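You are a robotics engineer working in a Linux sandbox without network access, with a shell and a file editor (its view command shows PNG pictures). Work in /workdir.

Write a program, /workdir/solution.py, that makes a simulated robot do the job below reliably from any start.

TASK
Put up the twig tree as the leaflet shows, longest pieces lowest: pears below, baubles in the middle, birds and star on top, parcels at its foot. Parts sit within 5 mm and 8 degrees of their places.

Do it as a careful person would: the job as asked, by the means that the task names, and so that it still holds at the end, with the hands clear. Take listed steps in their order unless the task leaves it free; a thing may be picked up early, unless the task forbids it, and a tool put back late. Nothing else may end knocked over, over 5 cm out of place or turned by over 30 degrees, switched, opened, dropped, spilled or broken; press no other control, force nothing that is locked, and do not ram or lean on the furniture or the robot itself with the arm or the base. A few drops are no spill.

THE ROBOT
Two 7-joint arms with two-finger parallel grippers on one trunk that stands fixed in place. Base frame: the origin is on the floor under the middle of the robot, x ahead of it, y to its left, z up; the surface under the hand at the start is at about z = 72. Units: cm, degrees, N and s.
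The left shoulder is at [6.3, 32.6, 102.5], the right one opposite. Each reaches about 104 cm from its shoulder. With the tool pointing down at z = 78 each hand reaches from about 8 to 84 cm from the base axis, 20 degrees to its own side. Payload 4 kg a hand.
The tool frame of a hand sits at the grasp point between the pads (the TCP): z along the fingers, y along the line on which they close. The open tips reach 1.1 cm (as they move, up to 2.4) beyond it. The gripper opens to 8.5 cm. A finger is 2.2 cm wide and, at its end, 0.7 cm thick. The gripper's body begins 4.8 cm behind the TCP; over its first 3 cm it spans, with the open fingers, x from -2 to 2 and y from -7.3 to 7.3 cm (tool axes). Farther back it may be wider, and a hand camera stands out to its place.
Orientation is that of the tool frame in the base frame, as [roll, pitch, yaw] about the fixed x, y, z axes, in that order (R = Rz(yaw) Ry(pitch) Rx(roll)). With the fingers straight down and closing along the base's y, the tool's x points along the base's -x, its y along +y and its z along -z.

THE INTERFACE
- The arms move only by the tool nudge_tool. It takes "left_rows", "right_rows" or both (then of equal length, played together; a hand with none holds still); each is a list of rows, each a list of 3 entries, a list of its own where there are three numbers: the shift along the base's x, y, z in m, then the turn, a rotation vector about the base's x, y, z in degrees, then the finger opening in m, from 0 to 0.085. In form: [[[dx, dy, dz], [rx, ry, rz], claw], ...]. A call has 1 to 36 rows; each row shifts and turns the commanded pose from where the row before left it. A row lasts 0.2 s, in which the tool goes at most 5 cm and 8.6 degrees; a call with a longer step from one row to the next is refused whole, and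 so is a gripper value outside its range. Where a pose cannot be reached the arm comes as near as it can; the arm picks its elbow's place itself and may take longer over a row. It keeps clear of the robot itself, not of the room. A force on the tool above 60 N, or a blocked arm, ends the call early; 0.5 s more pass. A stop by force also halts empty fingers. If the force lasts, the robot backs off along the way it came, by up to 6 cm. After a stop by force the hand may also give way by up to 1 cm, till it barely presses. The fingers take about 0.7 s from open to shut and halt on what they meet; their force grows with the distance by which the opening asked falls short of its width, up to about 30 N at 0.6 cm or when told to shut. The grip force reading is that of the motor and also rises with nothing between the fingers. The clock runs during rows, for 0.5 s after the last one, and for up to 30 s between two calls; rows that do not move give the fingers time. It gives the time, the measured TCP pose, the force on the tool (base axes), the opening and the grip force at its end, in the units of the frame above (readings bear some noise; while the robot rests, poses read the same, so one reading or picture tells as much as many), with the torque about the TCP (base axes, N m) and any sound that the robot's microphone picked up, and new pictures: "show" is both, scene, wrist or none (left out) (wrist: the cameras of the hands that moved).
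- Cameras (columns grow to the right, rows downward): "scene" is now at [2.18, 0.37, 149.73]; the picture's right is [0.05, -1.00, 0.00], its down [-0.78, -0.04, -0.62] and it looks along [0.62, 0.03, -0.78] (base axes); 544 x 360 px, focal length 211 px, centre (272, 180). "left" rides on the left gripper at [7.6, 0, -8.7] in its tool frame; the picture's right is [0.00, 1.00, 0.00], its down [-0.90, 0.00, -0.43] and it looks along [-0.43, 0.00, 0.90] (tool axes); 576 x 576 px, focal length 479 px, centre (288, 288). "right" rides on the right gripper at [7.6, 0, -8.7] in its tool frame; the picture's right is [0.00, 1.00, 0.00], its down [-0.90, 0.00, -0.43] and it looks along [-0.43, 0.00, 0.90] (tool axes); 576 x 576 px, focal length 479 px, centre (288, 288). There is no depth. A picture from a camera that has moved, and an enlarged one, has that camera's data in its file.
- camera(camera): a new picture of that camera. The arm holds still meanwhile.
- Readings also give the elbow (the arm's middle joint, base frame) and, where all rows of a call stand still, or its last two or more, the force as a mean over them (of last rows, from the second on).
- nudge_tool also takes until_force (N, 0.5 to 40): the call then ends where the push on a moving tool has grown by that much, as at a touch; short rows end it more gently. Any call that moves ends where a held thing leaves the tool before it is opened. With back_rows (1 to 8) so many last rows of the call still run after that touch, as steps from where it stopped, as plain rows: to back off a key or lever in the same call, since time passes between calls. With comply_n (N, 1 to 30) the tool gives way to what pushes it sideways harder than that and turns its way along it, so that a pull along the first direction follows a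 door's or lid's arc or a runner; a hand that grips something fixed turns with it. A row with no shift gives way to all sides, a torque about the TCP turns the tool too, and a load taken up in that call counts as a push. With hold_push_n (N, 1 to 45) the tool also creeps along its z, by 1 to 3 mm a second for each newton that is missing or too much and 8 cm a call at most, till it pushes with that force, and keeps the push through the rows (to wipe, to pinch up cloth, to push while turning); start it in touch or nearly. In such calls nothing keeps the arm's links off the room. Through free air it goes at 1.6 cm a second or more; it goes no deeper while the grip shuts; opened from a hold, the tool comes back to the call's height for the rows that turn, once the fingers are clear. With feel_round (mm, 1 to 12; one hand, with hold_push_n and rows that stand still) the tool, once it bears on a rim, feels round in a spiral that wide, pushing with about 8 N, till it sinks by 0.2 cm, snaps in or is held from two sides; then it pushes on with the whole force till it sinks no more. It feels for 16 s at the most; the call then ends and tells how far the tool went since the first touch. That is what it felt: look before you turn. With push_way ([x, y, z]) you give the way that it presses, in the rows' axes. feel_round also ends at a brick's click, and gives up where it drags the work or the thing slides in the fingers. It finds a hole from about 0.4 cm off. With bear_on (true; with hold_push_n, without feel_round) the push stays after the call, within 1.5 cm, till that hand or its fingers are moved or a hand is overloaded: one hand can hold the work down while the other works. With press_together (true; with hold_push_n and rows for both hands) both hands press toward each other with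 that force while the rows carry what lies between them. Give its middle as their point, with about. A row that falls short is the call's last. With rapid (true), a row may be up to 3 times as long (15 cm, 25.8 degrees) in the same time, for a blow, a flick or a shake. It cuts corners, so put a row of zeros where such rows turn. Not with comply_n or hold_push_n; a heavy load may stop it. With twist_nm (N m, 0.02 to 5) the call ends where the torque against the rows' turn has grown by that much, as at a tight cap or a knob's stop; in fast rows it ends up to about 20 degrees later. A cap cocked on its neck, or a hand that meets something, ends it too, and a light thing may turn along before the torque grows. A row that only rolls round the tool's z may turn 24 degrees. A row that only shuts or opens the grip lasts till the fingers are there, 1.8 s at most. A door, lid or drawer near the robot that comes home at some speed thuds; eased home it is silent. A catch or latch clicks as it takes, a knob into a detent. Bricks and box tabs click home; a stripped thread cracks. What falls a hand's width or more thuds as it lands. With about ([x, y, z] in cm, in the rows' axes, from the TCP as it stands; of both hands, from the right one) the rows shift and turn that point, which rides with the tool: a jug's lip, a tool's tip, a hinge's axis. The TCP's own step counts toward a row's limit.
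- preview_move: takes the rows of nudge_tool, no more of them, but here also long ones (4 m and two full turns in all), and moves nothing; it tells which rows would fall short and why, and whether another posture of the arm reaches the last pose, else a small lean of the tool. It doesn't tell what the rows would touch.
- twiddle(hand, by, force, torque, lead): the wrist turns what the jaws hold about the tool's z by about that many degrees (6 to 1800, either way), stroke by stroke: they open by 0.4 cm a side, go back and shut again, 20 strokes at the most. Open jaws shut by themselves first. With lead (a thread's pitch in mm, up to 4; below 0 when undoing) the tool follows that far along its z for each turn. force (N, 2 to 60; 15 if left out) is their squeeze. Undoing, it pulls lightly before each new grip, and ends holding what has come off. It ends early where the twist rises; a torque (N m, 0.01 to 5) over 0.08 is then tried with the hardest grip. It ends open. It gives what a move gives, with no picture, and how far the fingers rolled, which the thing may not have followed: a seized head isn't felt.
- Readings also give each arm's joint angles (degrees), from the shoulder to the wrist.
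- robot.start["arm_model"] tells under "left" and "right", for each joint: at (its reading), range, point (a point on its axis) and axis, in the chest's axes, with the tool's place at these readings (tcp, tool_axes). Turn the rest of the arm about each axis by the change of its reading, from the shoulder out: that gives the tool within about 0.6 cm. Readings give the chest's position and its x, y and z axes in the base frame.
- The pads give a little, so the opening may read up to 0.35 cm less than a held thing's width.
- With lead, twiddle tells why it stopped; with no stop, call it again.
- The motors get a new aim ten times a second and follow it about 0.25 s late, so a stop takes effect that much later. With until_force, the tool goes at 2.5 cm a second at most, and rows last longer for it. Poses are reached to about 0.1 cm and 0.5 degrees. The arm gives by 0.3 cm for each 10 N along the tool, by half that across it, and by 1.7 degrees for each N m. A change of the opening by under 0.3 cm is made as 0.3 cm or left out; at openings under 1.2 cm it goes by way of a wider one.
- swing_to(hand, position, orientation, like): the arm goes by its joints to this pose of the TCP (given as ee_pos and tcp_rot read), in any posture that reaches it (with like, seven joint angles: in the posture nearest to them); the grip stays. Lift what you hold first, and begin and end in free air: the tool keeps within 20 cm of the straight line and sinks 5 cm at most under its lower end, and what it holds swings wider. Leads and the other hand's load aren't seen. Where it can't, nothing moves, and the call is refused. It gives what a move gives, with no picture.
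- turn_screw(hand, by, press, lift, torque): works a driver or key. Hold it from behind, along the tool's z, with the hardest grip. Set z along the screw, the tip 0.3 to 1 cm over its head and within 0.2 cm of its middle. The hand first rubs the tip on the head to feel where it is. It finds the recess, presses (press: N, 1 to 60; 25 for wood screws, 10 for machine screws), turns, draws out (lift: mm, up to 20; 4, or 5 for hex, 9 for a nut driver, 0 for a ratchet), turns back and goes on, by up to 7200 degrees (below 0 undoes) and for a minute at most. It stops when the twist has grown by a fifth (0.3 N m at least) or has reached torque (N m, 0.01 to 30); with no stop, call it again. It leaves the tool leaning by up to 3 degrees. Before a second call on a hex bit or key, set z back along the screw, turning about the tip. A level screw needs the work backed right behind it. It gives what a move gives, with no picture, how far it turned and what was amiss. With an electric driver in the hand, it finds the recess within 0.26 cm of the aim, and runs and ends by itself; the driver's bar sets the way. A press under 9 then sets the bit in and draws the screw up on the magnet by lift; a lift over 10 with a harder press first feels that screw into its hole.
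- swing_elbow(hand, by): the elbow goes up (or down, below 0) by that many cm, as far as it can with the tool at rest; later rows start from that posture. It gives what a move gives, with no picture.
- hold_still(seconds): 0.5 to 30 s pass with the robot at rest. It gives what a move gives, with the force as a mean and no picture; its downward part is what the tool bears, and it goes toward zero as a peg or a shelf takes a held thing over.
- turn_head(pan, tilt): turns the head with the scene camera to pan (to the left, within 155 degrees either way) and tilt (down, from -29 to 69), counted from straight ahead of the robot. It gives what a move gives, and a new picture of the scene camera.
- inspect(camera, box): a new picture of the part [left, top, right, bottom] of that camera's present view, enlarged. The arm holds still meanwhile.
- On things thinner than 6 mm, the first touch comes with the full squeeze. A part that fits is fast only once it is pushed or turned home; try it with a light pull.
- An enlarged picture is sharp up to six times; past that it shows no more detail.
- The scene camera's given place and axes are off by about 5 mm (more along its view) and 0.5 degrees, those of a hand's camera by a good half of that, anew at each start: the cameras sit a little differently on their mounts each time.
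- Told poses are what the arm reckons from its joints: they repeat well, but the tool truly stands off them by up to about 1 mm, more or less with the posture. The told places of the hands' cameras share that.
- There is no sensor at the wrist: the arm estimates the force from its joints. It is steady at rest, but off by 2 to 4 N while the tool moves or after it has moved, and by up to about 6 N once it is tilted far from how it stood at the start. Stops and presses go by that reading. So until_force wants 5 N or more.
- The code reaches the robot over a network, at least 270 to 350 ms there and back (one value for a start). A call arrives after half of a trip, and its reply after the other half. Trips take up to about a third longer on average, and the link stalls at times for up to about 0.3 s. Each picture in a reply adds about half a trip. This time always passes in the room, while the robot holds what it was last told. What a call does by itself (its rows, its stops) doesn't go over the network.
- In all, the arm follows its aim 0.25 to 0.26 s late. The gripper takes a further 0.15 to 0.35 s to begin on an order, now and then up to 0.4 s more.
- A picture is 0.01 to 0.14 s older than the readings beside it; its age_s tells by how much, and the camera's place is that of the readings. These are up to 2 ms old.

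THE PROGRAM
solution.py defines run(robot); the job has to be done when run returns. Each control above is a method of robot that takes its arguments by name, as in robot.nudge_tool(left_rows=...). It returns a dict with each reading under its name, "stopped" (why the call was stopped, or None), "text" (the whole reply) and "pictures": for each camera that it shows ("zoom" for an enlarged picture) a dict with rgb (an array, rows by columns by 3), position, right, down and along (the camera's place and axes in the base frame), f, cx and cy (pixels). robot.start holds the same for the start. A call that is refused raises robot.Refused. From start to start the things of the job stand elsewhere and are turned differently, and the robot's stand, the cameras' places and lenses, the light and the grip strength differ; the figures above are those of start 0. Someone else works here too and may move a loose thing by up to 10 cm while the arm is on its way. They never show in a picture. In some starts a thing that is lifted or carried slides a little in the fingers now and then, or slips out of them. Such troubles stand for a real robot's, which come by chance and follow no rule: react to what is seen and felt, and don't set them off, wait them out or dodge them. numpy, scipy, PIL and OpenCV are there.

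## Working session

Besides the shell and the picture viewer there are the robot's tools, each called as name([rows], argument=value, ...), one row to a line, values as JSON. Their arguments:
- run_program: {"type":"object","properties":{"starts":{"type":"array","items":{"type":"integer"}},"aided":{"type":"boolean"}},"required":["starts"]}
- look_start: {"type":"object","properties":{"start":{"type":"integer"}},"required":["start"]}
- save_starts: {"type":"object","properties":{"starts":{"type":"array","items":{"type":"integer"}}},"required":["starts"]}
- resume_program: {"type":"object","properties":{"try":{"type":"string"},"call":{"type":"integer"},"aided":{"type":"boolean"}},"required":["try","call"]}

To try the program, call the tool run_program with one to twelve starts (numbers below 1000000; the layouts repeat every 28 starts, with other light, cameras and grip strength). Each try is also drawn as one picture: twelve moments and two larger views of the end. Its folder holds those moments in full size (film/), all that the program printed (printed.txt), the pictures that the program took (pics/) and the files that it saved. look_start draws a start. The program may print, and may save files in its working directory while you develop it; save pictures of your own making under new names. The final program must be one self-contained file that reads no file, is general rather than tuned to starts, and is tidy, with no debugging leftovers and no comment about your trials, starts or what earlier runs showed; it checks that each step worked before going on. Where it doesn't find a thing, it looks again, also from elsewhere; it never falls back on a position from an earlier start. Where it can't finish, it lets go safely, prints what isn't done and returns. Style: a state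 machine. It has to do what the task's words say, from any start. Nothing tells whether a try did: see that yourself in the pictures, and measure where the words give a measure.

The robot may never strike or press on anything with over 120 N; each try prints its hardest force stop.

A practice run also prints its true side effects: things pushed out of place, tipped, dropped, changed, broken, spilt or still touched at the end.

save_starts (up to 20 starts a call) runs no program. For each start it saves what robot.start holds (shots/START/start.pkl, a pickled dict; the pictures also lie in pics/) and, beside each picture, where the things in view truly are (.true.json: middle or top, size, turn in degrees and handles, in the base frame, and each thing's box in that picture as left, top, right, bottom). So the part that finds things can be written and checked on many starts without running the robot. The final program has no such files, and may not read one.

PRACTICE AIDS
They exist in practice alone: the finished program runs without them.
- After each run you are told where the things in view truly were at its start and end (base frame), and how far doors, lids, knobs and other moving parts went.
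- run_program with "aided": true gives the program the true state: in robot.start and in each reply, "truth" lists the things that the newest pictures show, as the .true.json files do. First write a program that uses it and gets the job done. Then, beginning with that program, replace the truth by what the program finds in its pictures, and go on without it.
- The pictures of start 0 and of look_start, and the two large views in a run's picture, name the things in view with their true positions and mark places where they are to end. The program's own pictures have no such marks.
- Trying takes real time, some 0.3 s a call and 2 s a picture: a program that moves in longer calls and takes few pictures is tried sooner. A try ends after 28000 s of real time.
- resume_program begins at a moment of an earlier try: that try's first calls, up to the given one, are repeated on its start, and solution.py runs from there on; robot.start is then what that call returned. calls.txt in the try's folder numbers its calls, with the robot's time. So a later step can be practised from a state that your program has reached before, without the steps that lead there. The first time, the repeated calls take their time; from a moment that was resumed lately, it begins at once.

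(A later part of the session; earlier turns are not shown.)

```bash
cd /workdir && wc -l src/*.py && cat src/a_geom.py src/b_kit.py
```

```text
   231 src/a_geom.py
   352 src/b_kit.py
   310 src/c_fit.py
   300 src/d_find.py
   221 src/e_arm.py
   136 src/f_route.py
    91 src/g_scene.py
   323 src/h_plan.py
   398 src/i_work.py
   219 src/j_job.py
  2581 total
import collections
import enum
import functools
import heapq
import itertools
from typing import NamedTuple

import cv2
import numpy as np
from scipy import ndimage
from scipy.spatial import ConvexHull
from scipy.spatial.distance import cdist
from scipy.spatial.transform import Rotation

cv2.setNumThreads(1)


class Trouble(Exception):
    """A step did not work out."""


# ---------------------------------------------------------------------------
# Geometry. Lengths are in cm, angles in degrees; a pose is a 4 x 4 matrix.
# ---------------------------------------------------------------------------

EX, EY, EZ = np.eye(3)


def unit(v):
    v = np.asarray(v, float)
    return v / np.maximum(np.linalg.norm(v, axis=-1, keepdims=True), 1e-12)


def turn(rotvec):
    """Rotation matrix of a rotation vector in degrees."""
    return cv2.Rodrigues(np.radians(np.asarray(rotvec, float)))[0]


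def turn_vector(rot):
    return Rotation.from_matrix(rot).as_rotvec(degrees=True)


def angle(a, b):
    """Angle between two directions."""
    return float(np.degrees(np.arccos(np.clip(unit(a) @ unit(b), -1, 1))))


def swing_between(a, b):
    """The rotation vector of the least turn that takes direction a to direction b."""
    return unit(np.cross(a, b) + 1e-9 * np.cross(a, (0.6, 0.8, 0))) * angle(a, b)


def pose(at=(0, 0, 0), rot=None):
    t = np.eye(4)
    t[:3, 3] = at
    if rot is not None:
        t[:3, :3] = rot
    return t


def yawed(yaw, at=(0, 0, 0)):
    return pose(at, turn(EZ * yaw))


def inv(t):
    return pose(-t[:3, :3].T @ t[:3, 3], t[:3, :3].T)


def apply(t, points):
    return np.asarray(points, float) @ t[:3, :3].T + t[:3, 3]


def shifted(t, by):
    return pose(t[:3, 3] + by, t[:3, :3])


def backed(tools, by):
    """These poses, drawn back along their z axes."""
    return tools @ pose((0, 0, -by))


def frame(z, y):
    """Rotation with this z axis and a y axis as near to y as can be."""
    z = unit(z)
    x = unit(np.cross(y, z))
    return np.column_stack([x, np.cross(z, x), z])


def gap(a, b):
    """Distance and angle between two poses."""
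    cos = (np.trace(a[:3, :3].T @ b[:3, :3]) - 1) / 2
    return float(np.linalg.norm(a[:3, 3] - b[:3, 3])), float(np.degrees(np.arccos(np.clip(cos, -1, 1))))


def yaw_of(t):
    return float(np.degrees(np.arctan2(t[1, 0], t[0, 0])))


def levelled(t, pivot=(0, 0, 0)):
    """The pose, set upright about one of its points."""
    return pose(apply(t, pivot), turn(swing_between(t[:3, 2], EZ)) @ t[:3, :3]) @ pose(-np.array(pivot, float))


def wrap(degrees):
    return (degrees + 180.0) % 360.0 - 180.0


def bearing(azimuth, elevation=0.0):
    a, e = np.radians([azimuth, elevation])
    return np.array([np.cos(a) * np.cos(e), np.sin(a) * np.cos(e), np.sin(e)])


def directions(count):
    """Unit vectors spread evenly over the sphere."""
    k = np.arange(count) + 0.5
    z = 1 - 2 * k / count
    a = k * np.pi * (3 - np.sqrt(5))
    return np.column_stack([np.sqrt(1 - z * z) * np.cos(a), np.sqrt(1 - z * z) * np.sin(a), z])


def farthest(points, count):
    """So many of the points, spread as widely as can be."""
    spans, chosen = np.full(len(points), np.inf), [0]
    while len(chosen) < min(count, len(points)):
        spans = np.minimum(spans, np.linalg.norm(points - points[chosen[-1]], axis=1))
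        chosen.append(spans.argmax())
    return points[chosen]


def ring(radius, z, count=24, x=0.0):
    a = np.arange(count) * 2 * np.pi / count
    return np.column_stack([x + radius * np.cos(a), radius * np.sin(a), np.full(count, z)])


def square(half, z, x=0.0, y=0.0):
    return np.array([[x - half, y - half, z], [x + half, y - half, z],
                     [x + half, y + half, z], [x - half, y + half, z]])


def box(low, high, rounding=0.0):
    low, high = np.add(low, rounding), np.subtract(high, rounding)
    corners = np.array(list(itertools.product(*zip(low, high))))
    if not rounding:
        return corners
    signs = np.array(list(itertools.product((-1, 1), repeat=3)))
    octant = unit([p for p in itertools.product((0, 1), repeat=3) if any(p)])
    return (corners[:, None] + rounding * signs[:, None] * octant).reshape(-1, 3)


def ball(centre, radius, count=80):
    return np.add(centre, radius * directions(count))


def rod(a, b, radius_a, radius_b, count=12):
    rot = frame(np.subtract(b, a), (0.0, 1.0, 0.001))
    return np.vstack([a + ring(radius_a, 0, count) @ rot.T, b + ring(radius_b, 0, count) @ rot.T])


def lathe(profile, count=24, x=0.0):
    """Points of a body turned about z from (radius, z) pairs."""
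    return np.vstack([ring(r, z, count, x) for r, z in profile])


def rim(loop, normal=EZ):
    """The sides of a closed loop, as marks on a face with this normal."""
    return [(a, b, normal) for a, b in zip(loop, np.roll(loop, -1, axis=0))]


class Shape:
    """A rigid thing: convex solids, each (points, paint), and marks, each (end, end, face normal).

    The `blind` solids cover what is behind them but show no edges; the `frail` ones give way to a touch.
    """

    def __init__(self, solids, marks=(), blind=(), frail=()):
        self.solids = [np.asarray(points, float) for points, _ in solids]
        self.paints = np.array([paint for _, paint in solids])
        self.marks = np.array(marks, float).reshape(-1, 3, 3)
        self.blind = set(blind)
        self.firm = [k for k in range(len(solids)) if k not in frail]
        self.points = np.vstack(self.solids)
        self.firm_points = np.vstack([self.solids[k] for k in self.firm])
        self.centre = (self.points.min(0) + self.points.max(0)) / 2
        self.half = np.ptp(self.points, axis=0) / 2
        self.radius = np.linalg.norm(self.points - self.centre, axis=1).max()
        planes = [self._planes(points) for points in self.solids]
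        self.first_plane = np.cumsum([0] + [len(p) for p in planes])[:-1]
        self.planes = np.vstack(planes).astype(np.float32)
        self._skins = {}

    @staticmethod
    def _planes(points):
        planes = np.unique(ConvexHull(points).equations.round(3), axis=0)
        if len(planes) > 48:
            normals = np.vstack([directions(42), np.eye(3), -np.eye(3)])
            planes = np.column_stack([normals, -(points @ normals.T).max(0)])
        return planes

    def heights(self, points):
        """How far each point lies outside the firm solids, at least (below 0: inside)."""
        over = self.planes[:, :3] @ np.asarray(points, np.float32).T + self.planes[:, 3:]
        ends = np.r_[self.first_plane, len(over)]
        return np.min([over[ends[k]:ends[k + 1]].max(0) for k in self.firm], axis=0)

    def crossings(self, eye, points):
        """Where the sight lines (0 at the eye, 1 at the points) enter each solid; inf where they miss it."""
        height = self.planes[:, :3] @ eye.astype(np.float32) + self.planes[:, 3]
        rate = (points - eye).astype(np.float32) @ self.planes[:, :3].T
        rate[np.abs(rate) < 1e-9] = 1e-9
        t = -height / rate
        enter = np.maximum.reduceat(np.where(rate < 0, t, np.float32(0)), self.first_plane, axis=1)
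        leave = np.minimum.reduceat(np.where(rate > 0, t, np.float32(1e9)), self.first_plane, axis=1)
        return np.where((0 < enter) & (enter < leave), enter, np.inf)

    def skin(self, spacing):
        """Points spread over the outer surface, about this far apart."""
        if spacing not in self._skins:
            cloud = []
            for points in (self.solids[k] for k in self.firm):
                for a, b, c in points[ConvexHull(points).simplices]:
                    sides = np.linalg.norm([b - c, c - a, a - b], axis=1)
                    a, b, c = np.array([a, b, c])[np.argsort(sides)]
                    along = np.linspace(0, 1, int(sides.max() / spacing * 2) + 2)[:, None, None]
                    across = np.linspace(0, 1, int(sides.min() / spacing * 2) + 2)[None, :, None]
                    cloud.append((a + along * (b - a + across * (c - b))).reshape(-1, 3))
            cloud = np.vstack(cloud)
            cloud = cloud[np.unique(np.floor(cloud / spacing).astype(int), axis=0, return_index=True)[1]]
            self._skins[spacing] = cloud[self.heights(cloud) > -0.05]
        return self._skins[spacing]


# ---------------------------------------------------------------------------
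# The shapes of the kit and of the gripper. A part's origin is the face it is seated on, z is up.
# ---------------------------------------------------------------------------

TABLE, RACK_TOP = 72.0, 74.2
PLAIN, BARK, GOLD, WHITE, RED, BLUE, PURPLE, GREEN, WOOD, BLACK, STEEL, UNSEEN = range(12)
RECESSES = [(-4.8, -3.0), (0.0, -5.6), (4.8, -3.0)]


def peg(half, length):
    """A square peg with a chamfered end: its solid and its marks."""
    corners = square(half, 0.25 - length)
    solid = np.vstack([square(half, 0), corners, square(half - 0.11, -length)])
    return (solid, STEEL), [(c * [1, 1, 0], c, unit(c * [1, 1, 0])) for c in corners]


def base_shape():
    solids = [(lathe([(8.2, 0), (8.2, 1.4)], 48), PLAIN), (lathe([(8.1, 1.4), (8.1, 2.0)], 48), GREEN),
              (lathe([(2.1, 2.0), (2.4, 3.8)], 32), WHITE), (lathe([(2.6, 3.8), (2.6, 5.2)], 32), WHITE)]
    marks = rim(ring(8.1, 2.0, 48)) + rim(ring(2.6, 5.2, 32)) + rim(square(0.52, 5.2))
    for x, y in RECESSES:
        solids.append((box((x - 1.2, y - 1.2, 1.4), (x + 1.2, y + 1.2, 1.9)), BLACK))
        marks += rim(square(1.27, 2.0, x, y))
    return Shape(solids, marks, blind=(4, 5, 6))


def rack_shape(half_length, half_width):
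    top = np.array([[-1, -1, 1], [1, -1, 1], [1, 1, 1], [-1, 1, 1]]) * [half_length, half_width, RACK_TOP - TABLE]
    return Shape([(np.vstack([top, top * [1, 1, 0]]), WOOD)], rim(top))


def leaflet_shape():
    """The leaflet on its stand, its printed side toward -x, with the green plates of its lowest pictures."""
    face = np.array([[0, -21, 0.2], [0, 21, 0.2], [9, 21, 26.5], [9, -21, 26.5]])
    lean = turn(EY * 18.9)
    plates = [(box((0, y - wide, up - high), (0.1, y + wide, up + high)) @ lean.T, GREEN)
              for y, up, wide, high in ((-15, 4.9, 1.9, 2.0), (-5, 2.4, 1.6, 0.5), (5, 2.0, 1.1, 0.4), (15, 2.0, 1.1, 0.4))]
    stand = np.vstack([face, face * [-1, 1, 1] + 18.2 * EX])
    return Shape([(stand, PLAIN)] + plates, rim(face, -lean @ EX), blind=range(1, 5))


def trunk_shape(height):
    end = np.array([2.0 * EX + 0.96 * bearing(a) for a in range(-90, 91, 30)])
    top = np.vstack([end, -end]) + height * EZ
    foot, creases = peg(0.5, 1.6)
    solids = [(np.vstack([top, top - 1.8 * EZ]), BARK), (lathe([(0.92, 0), (0.92, height - 1.8)], 12), BARK), foot]
    sockets = rim(square(0.52, height)) + rim(square(0.32, height, 2.0)) + rim(square(0.32, height, -2.0))
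    return Shape(solids, rim(top) + sockets + creases)


def twig_bends(length):
    return np.array([[0, 0, 0.8], [0.39 * length, 0, 1.0], [0.8 * length, 0, 1.72], [length, 0, 2.7]])


def branch_shape(length):
    bends = twig_bends(length)
    foot, creases = peg(0.3, 1.8)
    solids = [(box((-0.7, -0.65, 0), (0.7, 0.65, 1.5), 0.2), BARK), foot,
              (lathe([(0.41, 2.6), (0.71, 3.3)], 16, length), GOLD),
              (lathe([(0.25, 3.3), (0.25, 4.15), (0.09, 4.4)], 10, length), GOLD)]
    solids += [(rod(a, b, 0.35, 0.35, 10), BARK) for a, b in zip(bends, bends[1:])]
    for fork, berry in ((bends[1], bends[1] + [1.3, 1.4, 0.5]), (bends[2], bends[2] + [1.27, -1.4, 0.5])):
        solids += [(rod(fork, berry, 0.16, 0.16, 6), BARK), (ball(berry, 0.26, 24), WHITE)]
    return Shape(solids, rim(ring(0.71, 3.3, 16, length)) + creases, frail=range(7, 11))


def star_shape():
    foot, creases = peg(0.5, 1.6)
    solids = [foot, (lathe([(0.9, 0), (0.63, 0.5)], 16), GOLD), (lathe([(0.63, 0.5), (0.59, 2), (0.32, 4.2)], 16), GOLD)]
    for ray in range(0, 360, 72):
        corners = [(0, 0, 0.6), (ray - 36, 1.0, 0.5), (ray + 36, 1.0, 0.5), (ray, 2.2, 0.15)]
        solids.append(([5.2 * EZ + r * turn(EY * a) @ EZ + s * t * EY for a, r, t in corners for s in (-1, 1)], GOLD))
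    return Shape(solids, creases)


def hollow_foot(radius):
    return rim(ring(radius, 0), -EZ) + rim(ring(0.5, 0), -EZ) + rim(ring(0.3, 0.25, 12), -EZ)


def pear_shape():
    return Shape([(lathe([(0.8, 0), (1.24, 0.4), (1.39, 1.0), (1.24, 1.6), (0.69, 2.5)]), GOLD),
                  (lathe([(0.69, 2.5), (0.55, 3.0), (0.3, 3.3)], 16), GOLD),
                  (lathe([(0.1, 3.3), (0.1, 3.8)], 6), BARK)], hollow_foot(0.8))


def bauble_shape():
    profile = [(0.75, 0), (1.15, 0.45), (1.31, 1.05), (1.14, 1.65), (0.84, 2.05), (0.44, 2.27), (0.05, 2.33)]
    return Shape([(lathe(profile), BLUE)], hollow_foot(0.75))


def bird_shape():
    tail = [(x, s * half, z + t) for x, z, half in ((-0.8, 1.45, 0.45), (-2.0, 2.25, 0.45))
            for s in (-1, 1) for t in (-0.15, 0.15)]
    return Shape([(lathe([(0.77, 0), (1.03, 0.45), (1.06, 0.9), (1.03, 1.3), (0.86, 1.7), (0.42, 2.07)]), RED),
                  (ball((0.71, 0, 2.2), 0.6), RED), (tail, RED),
                  (rod(np.array([1.2, 0, 2.2]), np.array([1.78, 0, 2.2]), 0.2, 0.02, 6), GOLD)], hollow_foot(0.77))


def parcel_shape(paint):
    bow = [(ball(corner, 0.29, 20), GOLD) for corner in square(0.29, 2.4)]
    marks = rim(square(1.18, 2.4))
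    for rot in (turn(EZ * a) for a in range(0, 360, 90)):
        for y in (-0.224, 0.224):
            marks += [(rot @ (0.6, y, 2.4), rot @ (1.2, y, 2.4), EZ), (rot @ (1.2, y, 0), rot @ (1.2, y, 2.4), rot @ EX)]
    return Shape([(box((-1.2, -1.2, 0), (1.2, 1.2, 2.4), 0.04), paint)] + bow, marks)


def finger_tip(width):
    """How far the finger tips reach beyond the TCP at this opening."""
    return np.sqrt(5.66 ** 2 - (width / 2 - 0.6) ** 2) - 3.16


def finger_pair(width, corners):
    """Both fingers' copies of a solid, from (half breadth, out from the pad's face, back from the tip)."""
    return [([(e * x, s * (width / 2 + y), finger_tip(width) - z) for x, y, z in corners for e in (-1, 1)], BLACK)
            for s in (-1, 1)]


def pads(width):
    edge = [(1.1, 3.75), (1.1, 0.5), (1.03, 0.25), (0.85, 0.07), (0.6, 0)]
    return finger_pair(width, [(x, y, z) for x, z in edge for y in (0, 0.66)])


@functools.cache
def finger_shape(width):
    """The fingers as their own camera sees them."""
    backing = [(0.69, y, z) for y, z in ((0.5, 3.75), (1.35, 3.75), (1.35, 1.13), (1.15, 0.64), (0.5, 0.64))]
    knuckle = [(1.9, y, z) for y in (-0.1, 3.2) for z in (3.3, 6.0)]
    return Shape(pads(width) + finger_pair(width, backing) + finger_pair(width, knuckle), blind=(4, 5))


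@functools.cache
def gripper_shape(width):
    """The whole hand, a little ample behind the fingers."""
    backing = [(0.75, 0.6, 0.6), (0.75, 1.25, 0.6), (0.75, 1.45, 1.1), (1.45, 0.1, 3.75), (1.45, 3.3, 4.4),
               (1.45, 0.1, 5.0)]
    inward, outward, back = 0.6 - width / 2, 6.6 - 0.42 * width, finger_tip(width) + 9.3
    links = [(2.1, 0, 3.6), (2.1, 3.4, 4.4), (2.1, inward, back), (2.1, outward, back), (2.1, outward, back - 3.3)]
    palm = [(x, s * y, z) for x in (-2.1, 2.1) for s in (-1, 1) for y, z in ((2.3, -4.6), (4.4, -8), (4.4, -10.2))]
    body = [palm, lathe([(4.2, -9.9), (4.2, -20)], 10), box((3, -1.7, -13), (10.3, 1.7, -8.72)),
            box((3, -5, -16.6), (8, 5, -13.2)), box((-5.6, -1.7, -12.3), (-2.5, 1.7, -7.6))]
    return Shape(pads(width) + finger_pair(width, backing) + finger_pair(width, links) + [(b, BLACK) for b in body])


def gripper(width):
    return gripper_shape(round(float(np.clip(width, 0, 8.5)), 1))


# ---------------------------------------------------------------------------
# The kinds of things, how each may be held, and the steps of the leaflet.
# ---------------------------------------------------------------------------

class Hold(NamedTuple):
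    """The tool's pose in a thing's frame, the `spot` of the thing that lies between the pads, its width there,
    and the opening with which the fingers come and go. By a `firm` hold a part can be seated.
    A `flush` one is on flat faces, which the pads square up."""

    tool: np.ndarray
    spot: tuple
    width: float
    gape: float
    cost: float
    firm: bool
    flush: bool

    def seen_from(self, change):
        """The same hold in another frame."""
        return self._replace(tool=change @ self.tool, spot=tuple(apply(change, self.spot)))

    def found_at(self, tool):
        """The hold once the tool is known to be here on the thing. The spot moves along to the middle of the pads."""
        middle, across = apply(tool, (0, 0, finger_tip(self.width) - 0.6)), tool[:3, 1]
        return self._replace(tool=tool, spot=tuple(middle + (self.spot - middle) @ across * across))

    def varied(self, rng):
        """A hold a little off this one. The closing pads will turn and push the thing into line."""
        tilt = pose(self.spot, turn(rng.normal(0, 7, 3))) @ pose(np.negative(self.spot))
        return self._replace(tool=tilt @ self.tool @ pose(rng.normal(0, (0.35, 0.15, 0.15))), firm=False, flush=False)

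    def squared(self):
        """The tool's pose as the pads enforce it: the spot midway between them, and flat faces flat on them."""
        rot = self.tool[:3, :3]
        if self.flush:
            rot = turn(swing_between(rot[:, 1], np.round(rot[:, 1]))) @ rot
        return pose(self.spot - rot @ (apply(inv(self.tool), self.spot) * [1, 0, 1]), rot)


def lifted_clear(tools, width, gape, floor):
    """These tool poses, each slid along its pads till the hand stays above a floor."""
    points = np.unique(np.vstack([gripper(width).points, gripper(gape).points]), axis=0)
    ups = tools[..., 2, :3]
    lack = floor - tools[..., 2, 3] - (ups @ points.T - 0.7 * (points[:, 2] < -0.5)).min(-1)
    slide = ups * [1, 0, 1] * (np.maximum(lack, 0) / np.maximum(1 - ups[..., 1] ** 2, 1e-3))[..., None]
    tools = tools.copy()
    tools[..., :3, 3] += (tools[..., :3, :3] @ slide[..., None])[..., 0]
    return tools


def cover(tools, spots, width):
    """How far inside the pads' outline these spots lie."""
    local = ((spots - tools[..., :3, 3])[..., None, :] @ tools[..., :3, :3])[..., 0, :]
    beyond = np.stack([np.abs(local[..., 0]) - 0.6, local[..., 2] + 0.5 - finger_tip(width)], -1)
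    return 0.5 - np.linalg.norm(np.maximum(beyond, 0), axis=-1) - np.minimum(beyond.max(-1), 0)


def pinches(spot, axes, width, depth, cost=0.0, floor=-99.0, firm=True, flush=False):
    """Holds from all round that close along one of the axes, with the tips `depth` past the spot but above the floor."""
    tools = np.array([pose(spot, frame(turn(axis * swing) @ np.cross(axis, EZ if abs(axis[2]) < 0.9 else EY), axis * flip))
                      for axis in axes for swing in range(0, 360, 15) for flip in (1, -1)])
    tools = tools @ pose((0, 0, depth - finger_tip(width)))
    return [Hold(tool, tuple(spot), width, width + play, cost + extra, firm, flush) for play, extra in ((1.4, 0), (0.7, 1.2))
            for tool in lifted_clear(tools, width, width + play, floor) if cover(tool, spot, width) > 0.15]


def about(axis, start, step):
    """Closing axes that lie `step` degrees apart round an axis."""
    return [turn(unit(axis) * roll) @ start for roll in range(0, 180, step)]


def parcel_holds():
    return pinches((0, 0, 1.7), [EY], 2.4, 0.8, floor=0.9, flush=True) + pinches((0, 0, 1.2), [EZ], 2.4, 0.6, 2.0, firm=False)


def stem_holds(heights, width):
    """Holds on the round stem of a trunk piece or of the star, and on its peg."""
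    holds = [pinches((0, 0, z), about(EZ, EX, 30), width, 0.65, 2.0, floor=0.25) for z in heights]
    holds += [pinches((0, 0, heights[-1]), about(EZ, EX, 30), width, 0.65, 2.0, firm=False)]
    return sum(holds, []) + pinches((0, 0, -1.1), [EX, EY], 1.0, 0.6, 0.8, firm=False)


def trunk_holds(height):
    return pinches((0, 0, height - 0.8), [EY], 1.92, 0.8, flush=True) + stem_holds(np.arange(0.6, height - 2.5), 1.84)


def star_holds():
    return pinches((0, 0, 4.4), [EY], 1.2, 2.0) + pinches((0, 0, 5.88), [EX], 4.18, 0.9, 1.0) + stem_holds([1.5], 1.2)


def branch_holds(length):
    bends = twig_bends(length)
    holds = pinches((0, 0, 0.85), [EY], 1.3, 0.6, floor=0.28, flush=True)
    holds += pinches((0, 0, -1.1), [EX, EY], 0.6, 0.6, 0.7, firm=False)
    for a, b, cost in zip(bends, bends[1:], (1.5, 0.5, 1.0)):
        holds += pinches((a + b) / 2, about(b - a, EY, 15), 0.7, 0.65, cost, firm=False)
    return holds + pinches((length, 0, 3.3), about(EZ, EY, 30), 1.42, 0.5, 3.0, firm=False)


def ornament_holds(height, width, skews=(0,)):
    return sum((pinches((0, 0, height), [bearing(90 + skew, lean)], width, 0.7, abs(skew) / 20 + abs(lean) / 5)
                for skew in skews for lean in (0, -10, 10)), [])


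class Kind:
    """A sort of thing. `anchor` is (point, paint, width) of a lump to find it by; `folds` is how often it
    repeats in a turn about z (0: it is round); a `flat` one always stands on the table."""

    def __init__(self, name, shape, anchor, holds=(), folds=1, flat=False):
        self.name, self.shape, self.folds, self.flat, self._holds = name, shape, folds, flat, holds
        self.anchor = (np.array(anchor[0], float),) + anchor[1:]
        self.twins = np.array([yawed(360 * k / (folds or 12)) for k in range(folds or 12)])
        probes, paints = [], []
        for points, paint in ((shape.solids[k], shape.paints[k]) for k in shape.firm if shape.paints[k] != PLAIN):
            skin = Shape([(points, paint)]).skin(0.4)
            spread = farthest(skin, int(np.clip(4 * np.linalg.norm(np.ptp(points, axis=0)), 2, 40)))
            probes += list(spread + 0.2 * unit((points.mean(0) - spread) / np.ptp(points, axis=0) ** 2))
            paints += [paint] * len(spread)
        self.probes, self.probe_paints = np.array(probes, np.float32), np.array(paints)

    def holds(self):
        """The holds in which the hand touches the thing with its pads alone."""
        return [hold for hold in self._holds
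                if gripper(hold.width + 0.2).heights(apply(inv(hold.tool), self.shape.skin(0.4))).min() > 0.02]

    def firm_holds(self):
        return [hold for hold in self.holds if hold.firm]

    def rests(self):
        """Turns in which it rests steadily on the table: on its foot, or else on the sides that let it lie lowest."""
        points, solids = self.shape.points, self.shape.solids
        if points[:, 2].min() > -0.01:
            return [np.eye(4)]
        middle = np.average([solid.mean(0) for solid in solids], 0, [ConvexHull(solid).volume for solid in solids])
        faces, downs = ConvexHull(points - middle).equations, []
        for *down, height in faces[np.argsort(-faces[:, 3])]:
            steady = (faces[:, :3] @ down * -height + faces[:, 3]).max() < 1e-3
            if steady and all(angle(down, other) > 40 for other in downs):
                downs.append(down)
        return [pose(rot=turn(swing_between(down, -EZ))) for down in downs[:4]]

    def apart(self, a, b):
        """How far two poses of this kind differ, in cm at the worst point."""
        probes = self.probes[::4]
        return min(np.linalg.norm(apply(a @ twin, probes) - apply(b, probes), axis=1).max() for twin in self.twins)

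    def like(self, place, model):
        """Of the poses that look the same as this one, that which is turned most like the model."""
        if not self.folds:
            return pose(place[:3, 3], frame(place[:3, 2], model[:3, 1]))
        return min(place @ self.twins, key=lambda twin: gap(twin, model)[1])


TRUNK_HEIGHTS = {"long": 6.4, "medium": 5.0, "short": 3.6}
BRANCH_LENGTHS = {"long": 7.9, "medium": 6.0, "short": 4.1}
BASE = Kind("base", base_shape(), ((0, 0, 4.5), WHITE, 3.5), pinches((0, 0, 4.5), about(EZ, EX, 15), 5.2, 1.2), flat=True)
RACKS = [Kind("trunk holder", rack_shape(13.5, 3), ((0, 0, 1.8), WOOD, 4), folds=2, flat=True),
         Kind("branch rack", rack_shape(11.5, 4), ((0, 0, 1.8), WOOD, 4), folds=2, flat=True)]
LEAFLET = Kind("leaflet", leaflet_shape(), ((1.6, -15, 4.6), GREEN, 2.5), flat=True)
PARCELS = [Kind(f"{name} parcel", parcel_shape(paint), ((0, 0, 1.2), paint, 2), parcel_holds(), 4)
           for name, paint in (("red", RED), ("white", WHITE), ("purple", PURPLE))]
TRUNKS = [Kind(f"{name} trunk piece", trunk_shape(height), ((0, 0, height - 0.9), BARK, 1.5), trunk_holds(height), 2)
          for name, height in TRUNK_HEIGHTS.items()]
BRANCHES = [Kind(f"{name} branch", branch_shape(length), ((length, 0, 3.3), GOLD, 0.9), branch_holds(length))
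            for name, length in BRANCH_LENGTHS.items()]
STAR = Kind("star", star_shape(), ((0, 0, 5.2), GOLD, 1.5), star_holds(), 2)
ORNAMENTS = [Kind("pear", pear_shape(), ((0, 0, 1.3), GOLD, 1.8), ornament_holds(1.0, 2.76), 0),
             Kind("bauble", bauble_shape(), ((0, 0, 1.1), BLUE, 1.8), ornament_holds(1.05, 2.6), 0),
             Kind("bird", bird_shape(), ((0, 0, 1.2), RED, 1.6), ornament_holds(1.0, 2.1, (0, -25, 25)))]


class Step:
    """A place for a part, `offset` from the part of its parent step; the joint is `depth` deep.
    Steps of the same stage may be taken in any order. `part` is the thing that sits there."""

    def __init__(self, stage, kind, parent=None, offset=None, depth=0.0):
        self.stage, self.kind, self.parent, self.offset, self.depth = stage, kind, parent, offset, depth
        self.part, self.sound = None, True

    @property
    def place(self):
        return levelled((self.parent.part.pose if self.parent.part else self.parent.place) @ self.offset)

    def takes(self, place):
        """Whether a part at this pose sits in its place."""
        off, askew = gap(self.kind.like(place, self.place), self.place)
        return off < 0.35 and askew < 6.5


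def leaflet_steps():
    """The base, the parcels, three levels of trunk and branches, the star, and then the ornaments."""
    trunk, offset = Step(1, BASE), pose((0, 0, 5.2))
    steps = [trunk] + [Step(2, kind, trunk, pose((x, y, 1.4)), 0.6) for kind, (x, y) in zip(PARCELS, RECESSES)]
    for level, (height, length) in enumerate(zip(TRUNK_HEIGHTS.values(), BRANCH_LENGTHS.values())):
        trunk, offset = Step(3 + 2 * level, TRUNKS[level], trunk, offset, 1.6), yawed(90, (0, 0, height))
        steps.append(trunk)
        for yaw in (0, 180):
            branch = Step(4 + 2 * level, BRANCHES[level], trunk, yawed(yaw) @ pose((2, 0, height)), 1.8)
            steps += [branch, Step(10 + level, ORNAMENTS[level], branch, pose((length, 0, 3.3)), 1.1)]
    steps.append(Step(9, STAR, trunk, pose((0, 0, TRUNK_HEIGHTS["short"])), 1.6))
    return sorted(steps, key=lambda step: step.stage)
```

```bash
cd /workdir && cat src/c_fit.py
```

```text
# ---------------------------------------------------------------------------
# Pictures, and fitting shapes to the edges in them.
# ---------------------------------------------------------------------------

FREE, UPRIGHT, FIXED = (2, 2, 2, 30, 30, 30), (2, 2, 0.05, 0.2, 0.2, 30), (0.001,) * 6
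VIEW_SLACK = (0.15, 0.15, 0.15, 0.25, 0.25, 0.25)
EDGE_STEP, WELL_FITTED = 0.035, 0.62
CONTRAST = np.array([[0.3, 0.45, 0.25], [2.2, -2.2, 0.0], [0.0, 1.6, -1.6]], np.float32)


class View:
    """A picture with its camera. `masks` lists (shape, pose) of what stands in front of the scene."""

    def __init__(self, picture, correction=None, hand=None, masks=()):
        self.rgb = np.ascontiguousarray(picture["rgb"], np.uint8)
        told = pose(picture["position"], frame(picture["along"], picture["down"]))
        self.told = told
        self.pose = told if correction is None else told @ correction
        self.f = float(picture["f"])
        self.centre = np.array([picture["cx"] - 0.5, picture["cy"] - 0.5])
        self.size = np.array(self.rgb.shape[1::-1])
        self.hand = hand
        self.masks = list(masks)
        self._levels = {}

    @property
    def eye(self):
        return self.pose[:3, 3]

    def local(self, points):
        return (points - self.eye) @ self.pose[:3, :3]

    def project(self, points):
        p = self.local(np.asarray(points, float))
        return self.centre + self.f * p[..., :2] / np.maximum(p[..., 2:], 0.1)

    def inside(self, pixels, border=2):
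        return ((pixels >= border) & (pixels < self.size - 1 - border)).all(-1)

    def ray(self, pixels):
        flat = (np.asarray(pixels, float) - self.centre) / self.f
        return unit(np.concatenate([flat, np.ones_like(flat[..., :1])], -1) @ self.pose[:3, :3].T)

    def on_level(self, pixels, z):
        ray = self.ray(pixels)
        return self.eye + ray * (z - self.eye[2]) / np.minimum(ray[..., 2:], -1e-3)

    def scale(self, point):
        """Pixels per cm at this point."""
        return self.f / max(self.local(point)[2], 1.0)

    def level(self, k):
        """The picture, halved k times, in channels that stress changes of hue."""
        if k not in self._levels:
            if k == 0:
                rooted = np.sqrt(self.rgb.astype(np.float32) * np.float32(1 / 255) + np.float32(0.02))
                self._levels[0] = cv2.GaussianBlur(cv2.transform(rooted, CONTRAST), (0, 0), 0.7)
            else:
                self._levels[k] = cv2.pyrDown(self.level(k - 1))
        return self._levels[k]

    def ridges(self):
        """For eight directions, and for each pixel of the halved picture: how clear an edge runs across it."""
        slopes = np.array([cv2.Sobel(self.level(1), cv2.CV_32F, *order, scale=0.25) for order in ((1, 0), (0, 1))])
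        steepest, layers = np.sqrt((slopes ** 2).sum((0, 3))), []
        for normal in (bearing(22.5 * k)[:2] for k in range(8)):
            slope = np.linalg.norm(np.tensordot(normal.astype(np.float32), slopes, 1), axis=2)
            step = np.round(normal[::-1]).astype(int)
            crest = (slope >= np.roll(slope, step, (0, 1))) & (slope >= np.roll(slope, -step, (0, 1)))
            layers.append(255 * crest * (slope > 0.85 * steepest) * slope ** 2 / (slope ** 2 + EDGE_STEP ** 2))
        return np.array(layers).astype(np.uint8)

    def hidden(self, points, others=()):
        """Which points are covered by the masks or by these other (shape, pose)."""
        return hidden_from(self.eye, points, self.masks + list(others))


def hidden_from(eye, points, solids):
    """Which points these (shape, pose) hide from the eye."""
    covered = np.zeros(len(points), bool)
    sight = unit(points - eye)
    for shape, place in solids:
        near = np.linalg.norm(np.cross(sight, apply(place, shape.centre) - eye), axis=1) < shape.radius
        if near.any():
            back = inv(place)
            covered[near] |= shape.crossings(apply(back, eye), apply(back, points[near])).min(1) < 0.997
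    return covered


class Outline:
    """Points on the edges of a shape that a view can see, with their normals in the picture."""

    def __init__(self, shape, place, view, spacing, others=()):
        ends, owners = [], []
        for k, points in enumerate(shape.solids):
            if k not in shape.blind:
                pixels = view.project(apply(place, points)).astype(np.float32)
                loop = points[cv2.convexHull(pixels, returnPoints=False)[:, 0]]
                ends.append(np.stack([loop, np.roll(loop, -1, axis=0)], 1))
                owners.append(np.full(len(loop), k))
        eye = apply(inv(place), view.eye)
        facing = (unit(eye - shape.marks[:, 0]) * shape.marks[:, 2]).sum(1) > 0.15
        ends = np.vstack(ends + [shape.marks[facing, :2]])
        owners = np.concatenate(owners + [np.full(facing.sum(), -1)])
        pixels = view.project(apply(place, ends))
        sides = pixels[:, 1] - pixels[:, 0]
        lengths = np.linalg.norm(sides, axis=1) / np.where(owners < 0, 0.7 * spacing, spacing)
        run = np.cumsum(lengths)
        stops = np.arange(0.5, run[-1], max(1.0, run[-1] / 3000))
        side = np.searchsorted(run, stops)
        share = 1 - (run[side] - stops) / lengths[side]
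        points = ends[side, 0] + share[:, None] * (ends[side, 1] - ends[side, 0])
        normals = unit(sides[side])[:, ::-1] * [1, -1]
        owners = owners[side]
        world = apply(place, points)
        keep = view.inside(view.project(world), 4) & (view.local(world)[:, 2] > 1)
        points, normals, owners, world = points[keep], normals[keep], owners[keep], world[keep]
        if len(points):
            entry = shape.crossings(eye, points)
            entry[np.flatnonzero(owners >= 0), owners[owners >= 0]] = np.inf
            sunk = (1 - entry) * np.linalg.norm(points - eye, axis=1)[:, None]
            alike = (shape.paints[owners][:, None] == shape.paints) & (owners >= 0)[:, None]
            keep = ~((sunk > 0.08) | (alike & (sunk > -0.5))).any(1) & ~view.hidden(world, others)
            points, normals, owners = points[keep], normals[keep], owners[keep]
        self.points, self.normals, self.owners = points, normals, owners


def find_edges(view, pixels, normals, reach):
    """The three strongest edges within `reach` pixels along each normal: offsets and strengths (0 to 1)."""
    k = int(np.clip(np.log2(max(reach, 1) / 6), 0, 4))
    step = 2.0 ** k
    half = int(np.ceil(reach / step)) + 2
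    line = pixels[:, None] / step + np.arange(-half, half + 1)[:, None] * normals[:, None]
    sideways = 1.5 * normals[:, None, ::-1] * [1, -1]
    profile = sum(cv2.remap(view.level(k), (line + s * sideways).astype(np.float32), None, cv2.INTER_LINEAR,
                            borderMode=cv2.BORDER_REPLICATE) for s in (-1, 0, 1)) / 3
    slope = np.linalg.norm(profile[:, 2:] - profile[:, :-2], axis=2)
    before, here, after = slope[:, :-2], slope[:, 1:-1], slope[:, 2:]
    peaks = np.where((here >= before) & (here > after), here, 0)
    offsets = np.arange(2 - half, half - 1) + 0.5 * (before - after) / np.minimum(before - 2 * here + after, -1e-9)
    best = np.argsort(-peaks, axis=1)[:, :3]
    peaks = np.take_along_axis(peaks, best, 1) ** 2
    offsets = np.where(peaks > 0, np.take_along_axis(offsets, best, 1), 0)
    return offsets * step, peaks / (peaks + EDGE_STEP ** 2)


class Body:
    """A shape with a pose to be fitted to these views. `slack` gives how far it may lie from its first pose:
    cm along, then degrees about, the `axes` (those of the base frame if left out) through the `pivot`.
    A fit leaves in `hits`, for each view, how well each point of the outline is confirmed."""

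    def __init__(self, shape, place, views, slack=FREE, axes=np.eye(3), pivot=None):
        self.shape, self.pose, self.first, self.views = shape, place, place, list(views)
        self.pivot = shape.centre if pivot is None else np.asarray(pivot, float)
        self.sway = np.kron(np.eye(2), axes) * np.r_[slack[:3], np.radians(slack[3:])]
        self.prior = np.linalg.inv(self.sway @ self.sway.T)
        self.hits = {}

    @property
    def seen(self):
        return sum(map(len, self.hits.values()))

    @property
    def score(self):
        """The share of the outline that is confirmed."""
        return float(sum(hits.sum() for hits in self.hits.values()) / max(self.seen, 1))

    @property
    def evidence(self):
        return (self.score - 0.35) * self.seen - 2 * np.log1p(self.drift() @ self.prior @ self.drift())

    def drift(self):
        return np.r_[apply(self.pose, self.pivot) - apply(self.first, self.pivot),
                     cv2.Rodrigues(self.pose[:3, :3] @ self.first[:3, :3].T)[0][:, 0]]

    def move(self, step):
        rot, centre = cv2.Rodrigues(step[3:].copy())[0], apply(self.pose, self.pivot)
        self.pose = pose(centre + step[:3] - rot @ centre, rot) @ self.pose

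    def outline(self, view, count, others):
        scale = view.scale(apply(self.pose, self.shape.centre))
        return Outline(self.shape, self.pose, view, np.clip(scale * self.shape.radius * 7 / count, 2.0, 10.0), others)


def surroundings(body, bodies, others):
    return [(other.shape, other.pose) for other in bodies if other is not body] + list(others)


def fit(bodies, reaches=(0.5, 0.25, 0.12, 0.06), others=(), loose=(), count=120):
    """Moves the bodies till their outlines lie on the pictures' edges, searching `reaches` cm wide in turn.

    `loose` lists (views, slack): groups of views whose camera may shift and turn by so much, together.
    Returns the correction found for each group.
    """
    size = 6 * (len(bodies) + len(loose))
    group = {id(view): k for k, (members, _) in enumerate(loose) for view in members}
    corrections = [np.eye(4) for _ in loose]
    for reach in reaches:
        sights = []
        for b, body in enumerate(bodies):
            for view in body.views:
                scale = view.scale(apply(body.pose, body.shape.centre))
                outline = body.outline(view, count, surroundings(body, bodies, others))
                if len(outline.points) > 3:
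                    pixels = view.project(apply(body.pose, outline.points))
                    width = max(reach * scale, 2.5)
                    offsets, strengths = find_edges(view, pixels, outline.normals, width)
                    found = (pixels * outline.normals).sum(1)[:, None] + offsets
                    sights.append((b, view, outline, found, strengths, width, scale))
        for narrowing in (0.8, 0.55, 0.4, 0.3):
            normal, pull = np.zeros((size, size)), np.zeros(size)
            for b, view, outline, found, strengths, width, scale in sights:
                body, rot = bodies[b], view.pose[:3, :3]
                world = apply(body.pose, outline.points)
                local = view.local(world)
                flat = local[:, :2] / local[:, 2:]
                misses = found - ((view.centre + view.f * flat) * outline.normals).sum(1)[:, None]
                trust = strengths / (1 + (misses / (width * narrowing)) ** 2) ** 2
                pick = np.arange(len(world)), trust.argmax(1)
                weight = trust[pick] / (width * 0.6) ** 2
                slope = np.column_stack([outline.normals, -(flat * outline.normals).sum(1)]) * view.f / local[:, 2:]
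                rows = np.zeros((len(world), size))
                rows[:, 6 * b:6 * b + 3] = slope @ rot.T
                rows[:, 6 * b + 3:6 * b + 6] = np.cross(world - apply(body.pose, body.pivot), slope @ rot.T)
                if id(view) in group:
                    c = 6 * (len(bodies) + group[id(view)])
                    rows[:, c:c + 6] = -np.hstack([slope, np.cross(local, slope)])
                normal += rows.T @ (rows * weight[:, None])
                pull += rows.T @ (weight * misses[pick])
            priors = [(body.prior, body.drift()) for body in bodies]
            priors += [(np.diag(np.r_[slack[:3], np.radians(slack[3:])] ** -2.0),
                        np.r_[t[:3, 3], cv2.Rodrigues(t[:3, :3])[0][:, 0]])
                       for (_, slack), t in zip(loose, corrections)]
            for k, (prior, drift) in enumerate(priors):
                normal[6 * k:6 * k + 6, 6 * k:6 * k + 6] += prior
                pull[6 * k:6 * k + 6] -= prior @ drift
            steps = np.linalg.solve(normal, pull).reshape(-1, 6)
            for body, step in zip(bodies, steps):
                body.move(step)
            for k, step in enumerate(steps[len(bodies):]):
                change = pose(step[:3], cv2.Rodrigues(step[3:].copy())[0])
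                corrections[k] = corrections[k] @ change
                for view in loose[k][0]:
                    view.pose = view.pose @ change
    for b, body in enumerate(bodies):
        body.hits = {}
        for _, view, outline, found, strengths, width, scale in (sight for sight in sights if sight[0] == b):
            misses = found - (view.project(apply(body.pose, outline.points)) * outline.normals).sum(1)[:, None]
            body.hits[view] = (strengths * (np.abs(misses) < max(1.2, 0.035 * scale))).max(1)
    return corrections


def scan(body, views, others, sweep):
    """Steps, up to `sweep` times the body's slack, that bring its outline near edges which run the same way.
    The best three that differ are returned."""
    def agreement(steps, tolerance):
        rots, total = Rotation.from_rotvec(steps[:, 3:]).as_matrix(), np.zeros(len(steps))
        for view, arms, bins in sights:
            reach = 2 * int(np.clip(tolerance * view.scale(centre) / 2, 1, 8)) + 1
            near = np.array([cv2.blur(cv2.dilate(layer, np.ones((reach, reach))), (reach, reach)) for layer in view.ridges])
            pixels = view.project(arms @ rots.transpose(0, 2, 1) + (centre + steps[:, :3])[:, None]) / 2 + 0.5
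            columns, rows = np.clip(pixels, 0, view.size // 2 - 1).astype(int).transpose(2, 0, 1)
            total += near[bins, rows, columns].sum(1)
        return total

    centre, sights, rng = apply(body.pose, body.pivot), [], np.random.default_rng(0)
    for view in views:
        outline = body.outline(view, 80, others)
        bins = np.round(np.arctan2(outline.normals[:, 1], outline.normals[:, 0]) / np.pi * 8).astype(int) % 8
        sights.append((view, apply(body.pose, outline.points) - centre, bins))
    steps = np.zeros((1, 6))
    for share, tolerance in ((0.6, 0.16), (0.2, 0.11), (0.07, 0.07)):
        tried = steps[:, None] + rng.normal(size=(len(steps), 2400 // len(steps), 6)) @ body.sway.T * sweep * share
        tried = tried.reshape(-1, 6)
        tried, steps = tried[np.argsort(-agreement(tried, tolerance))], []
        while len(tried) and len(steps) < 16:
            steps.append(tried[0])
            tried = tried[np.linalg.norm((tried - tried[0]) * np.repeat([1, 0.6 * body.shape.radius], 3), axis=1) > 0.2]
        steps = np.array(steps)
    return steps[:3]


def locate(bodies, others=(), loose=(), sweep=3.0):
    """Fits the bodies together, the `loose` views giving way a little. A body that fits poorly in some view
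    is scanned for, and fitted again from the likely places."""
    def attempt(reaches):
        fit(bodies, reaches, others, [([view], VIEW_SLACK) for view in loose])
        return sum(body.evidence for body in bodies), [(body.pose, body.hits) for body in bodies], [v.pose for v in loose]

    def restore(state):
        for body, (place, hits) in zip(bodies, state[1]):
            body.pose, body.hits = place, hits
        for view, place in zip(loose, state[2]):
            view.pose = place

    first = 0, [(body.pose, {}) for body in bodies], [view.pose for view in loose]
    best = attempt((0.3, 0.15, 0.08, 0.05))
    for start in (first, None):
        for body in bodies:
            restore(best)
            if min((hits.mean() for hits in body.hits.values() if len(hits) > 15), default=1) > WELL_FITTED:
                continue
            begin = start or best
            restore(begin)
            for step in scan(body, body.views, surroundings(body, bodies, others), sweep / (1 if start else 2)):
                restore(begin)
                body.move(step)
                best = max(best, attempt((0.2, 0.1, 0.05)), key=lambda state: state[0])
    restore(best)
```

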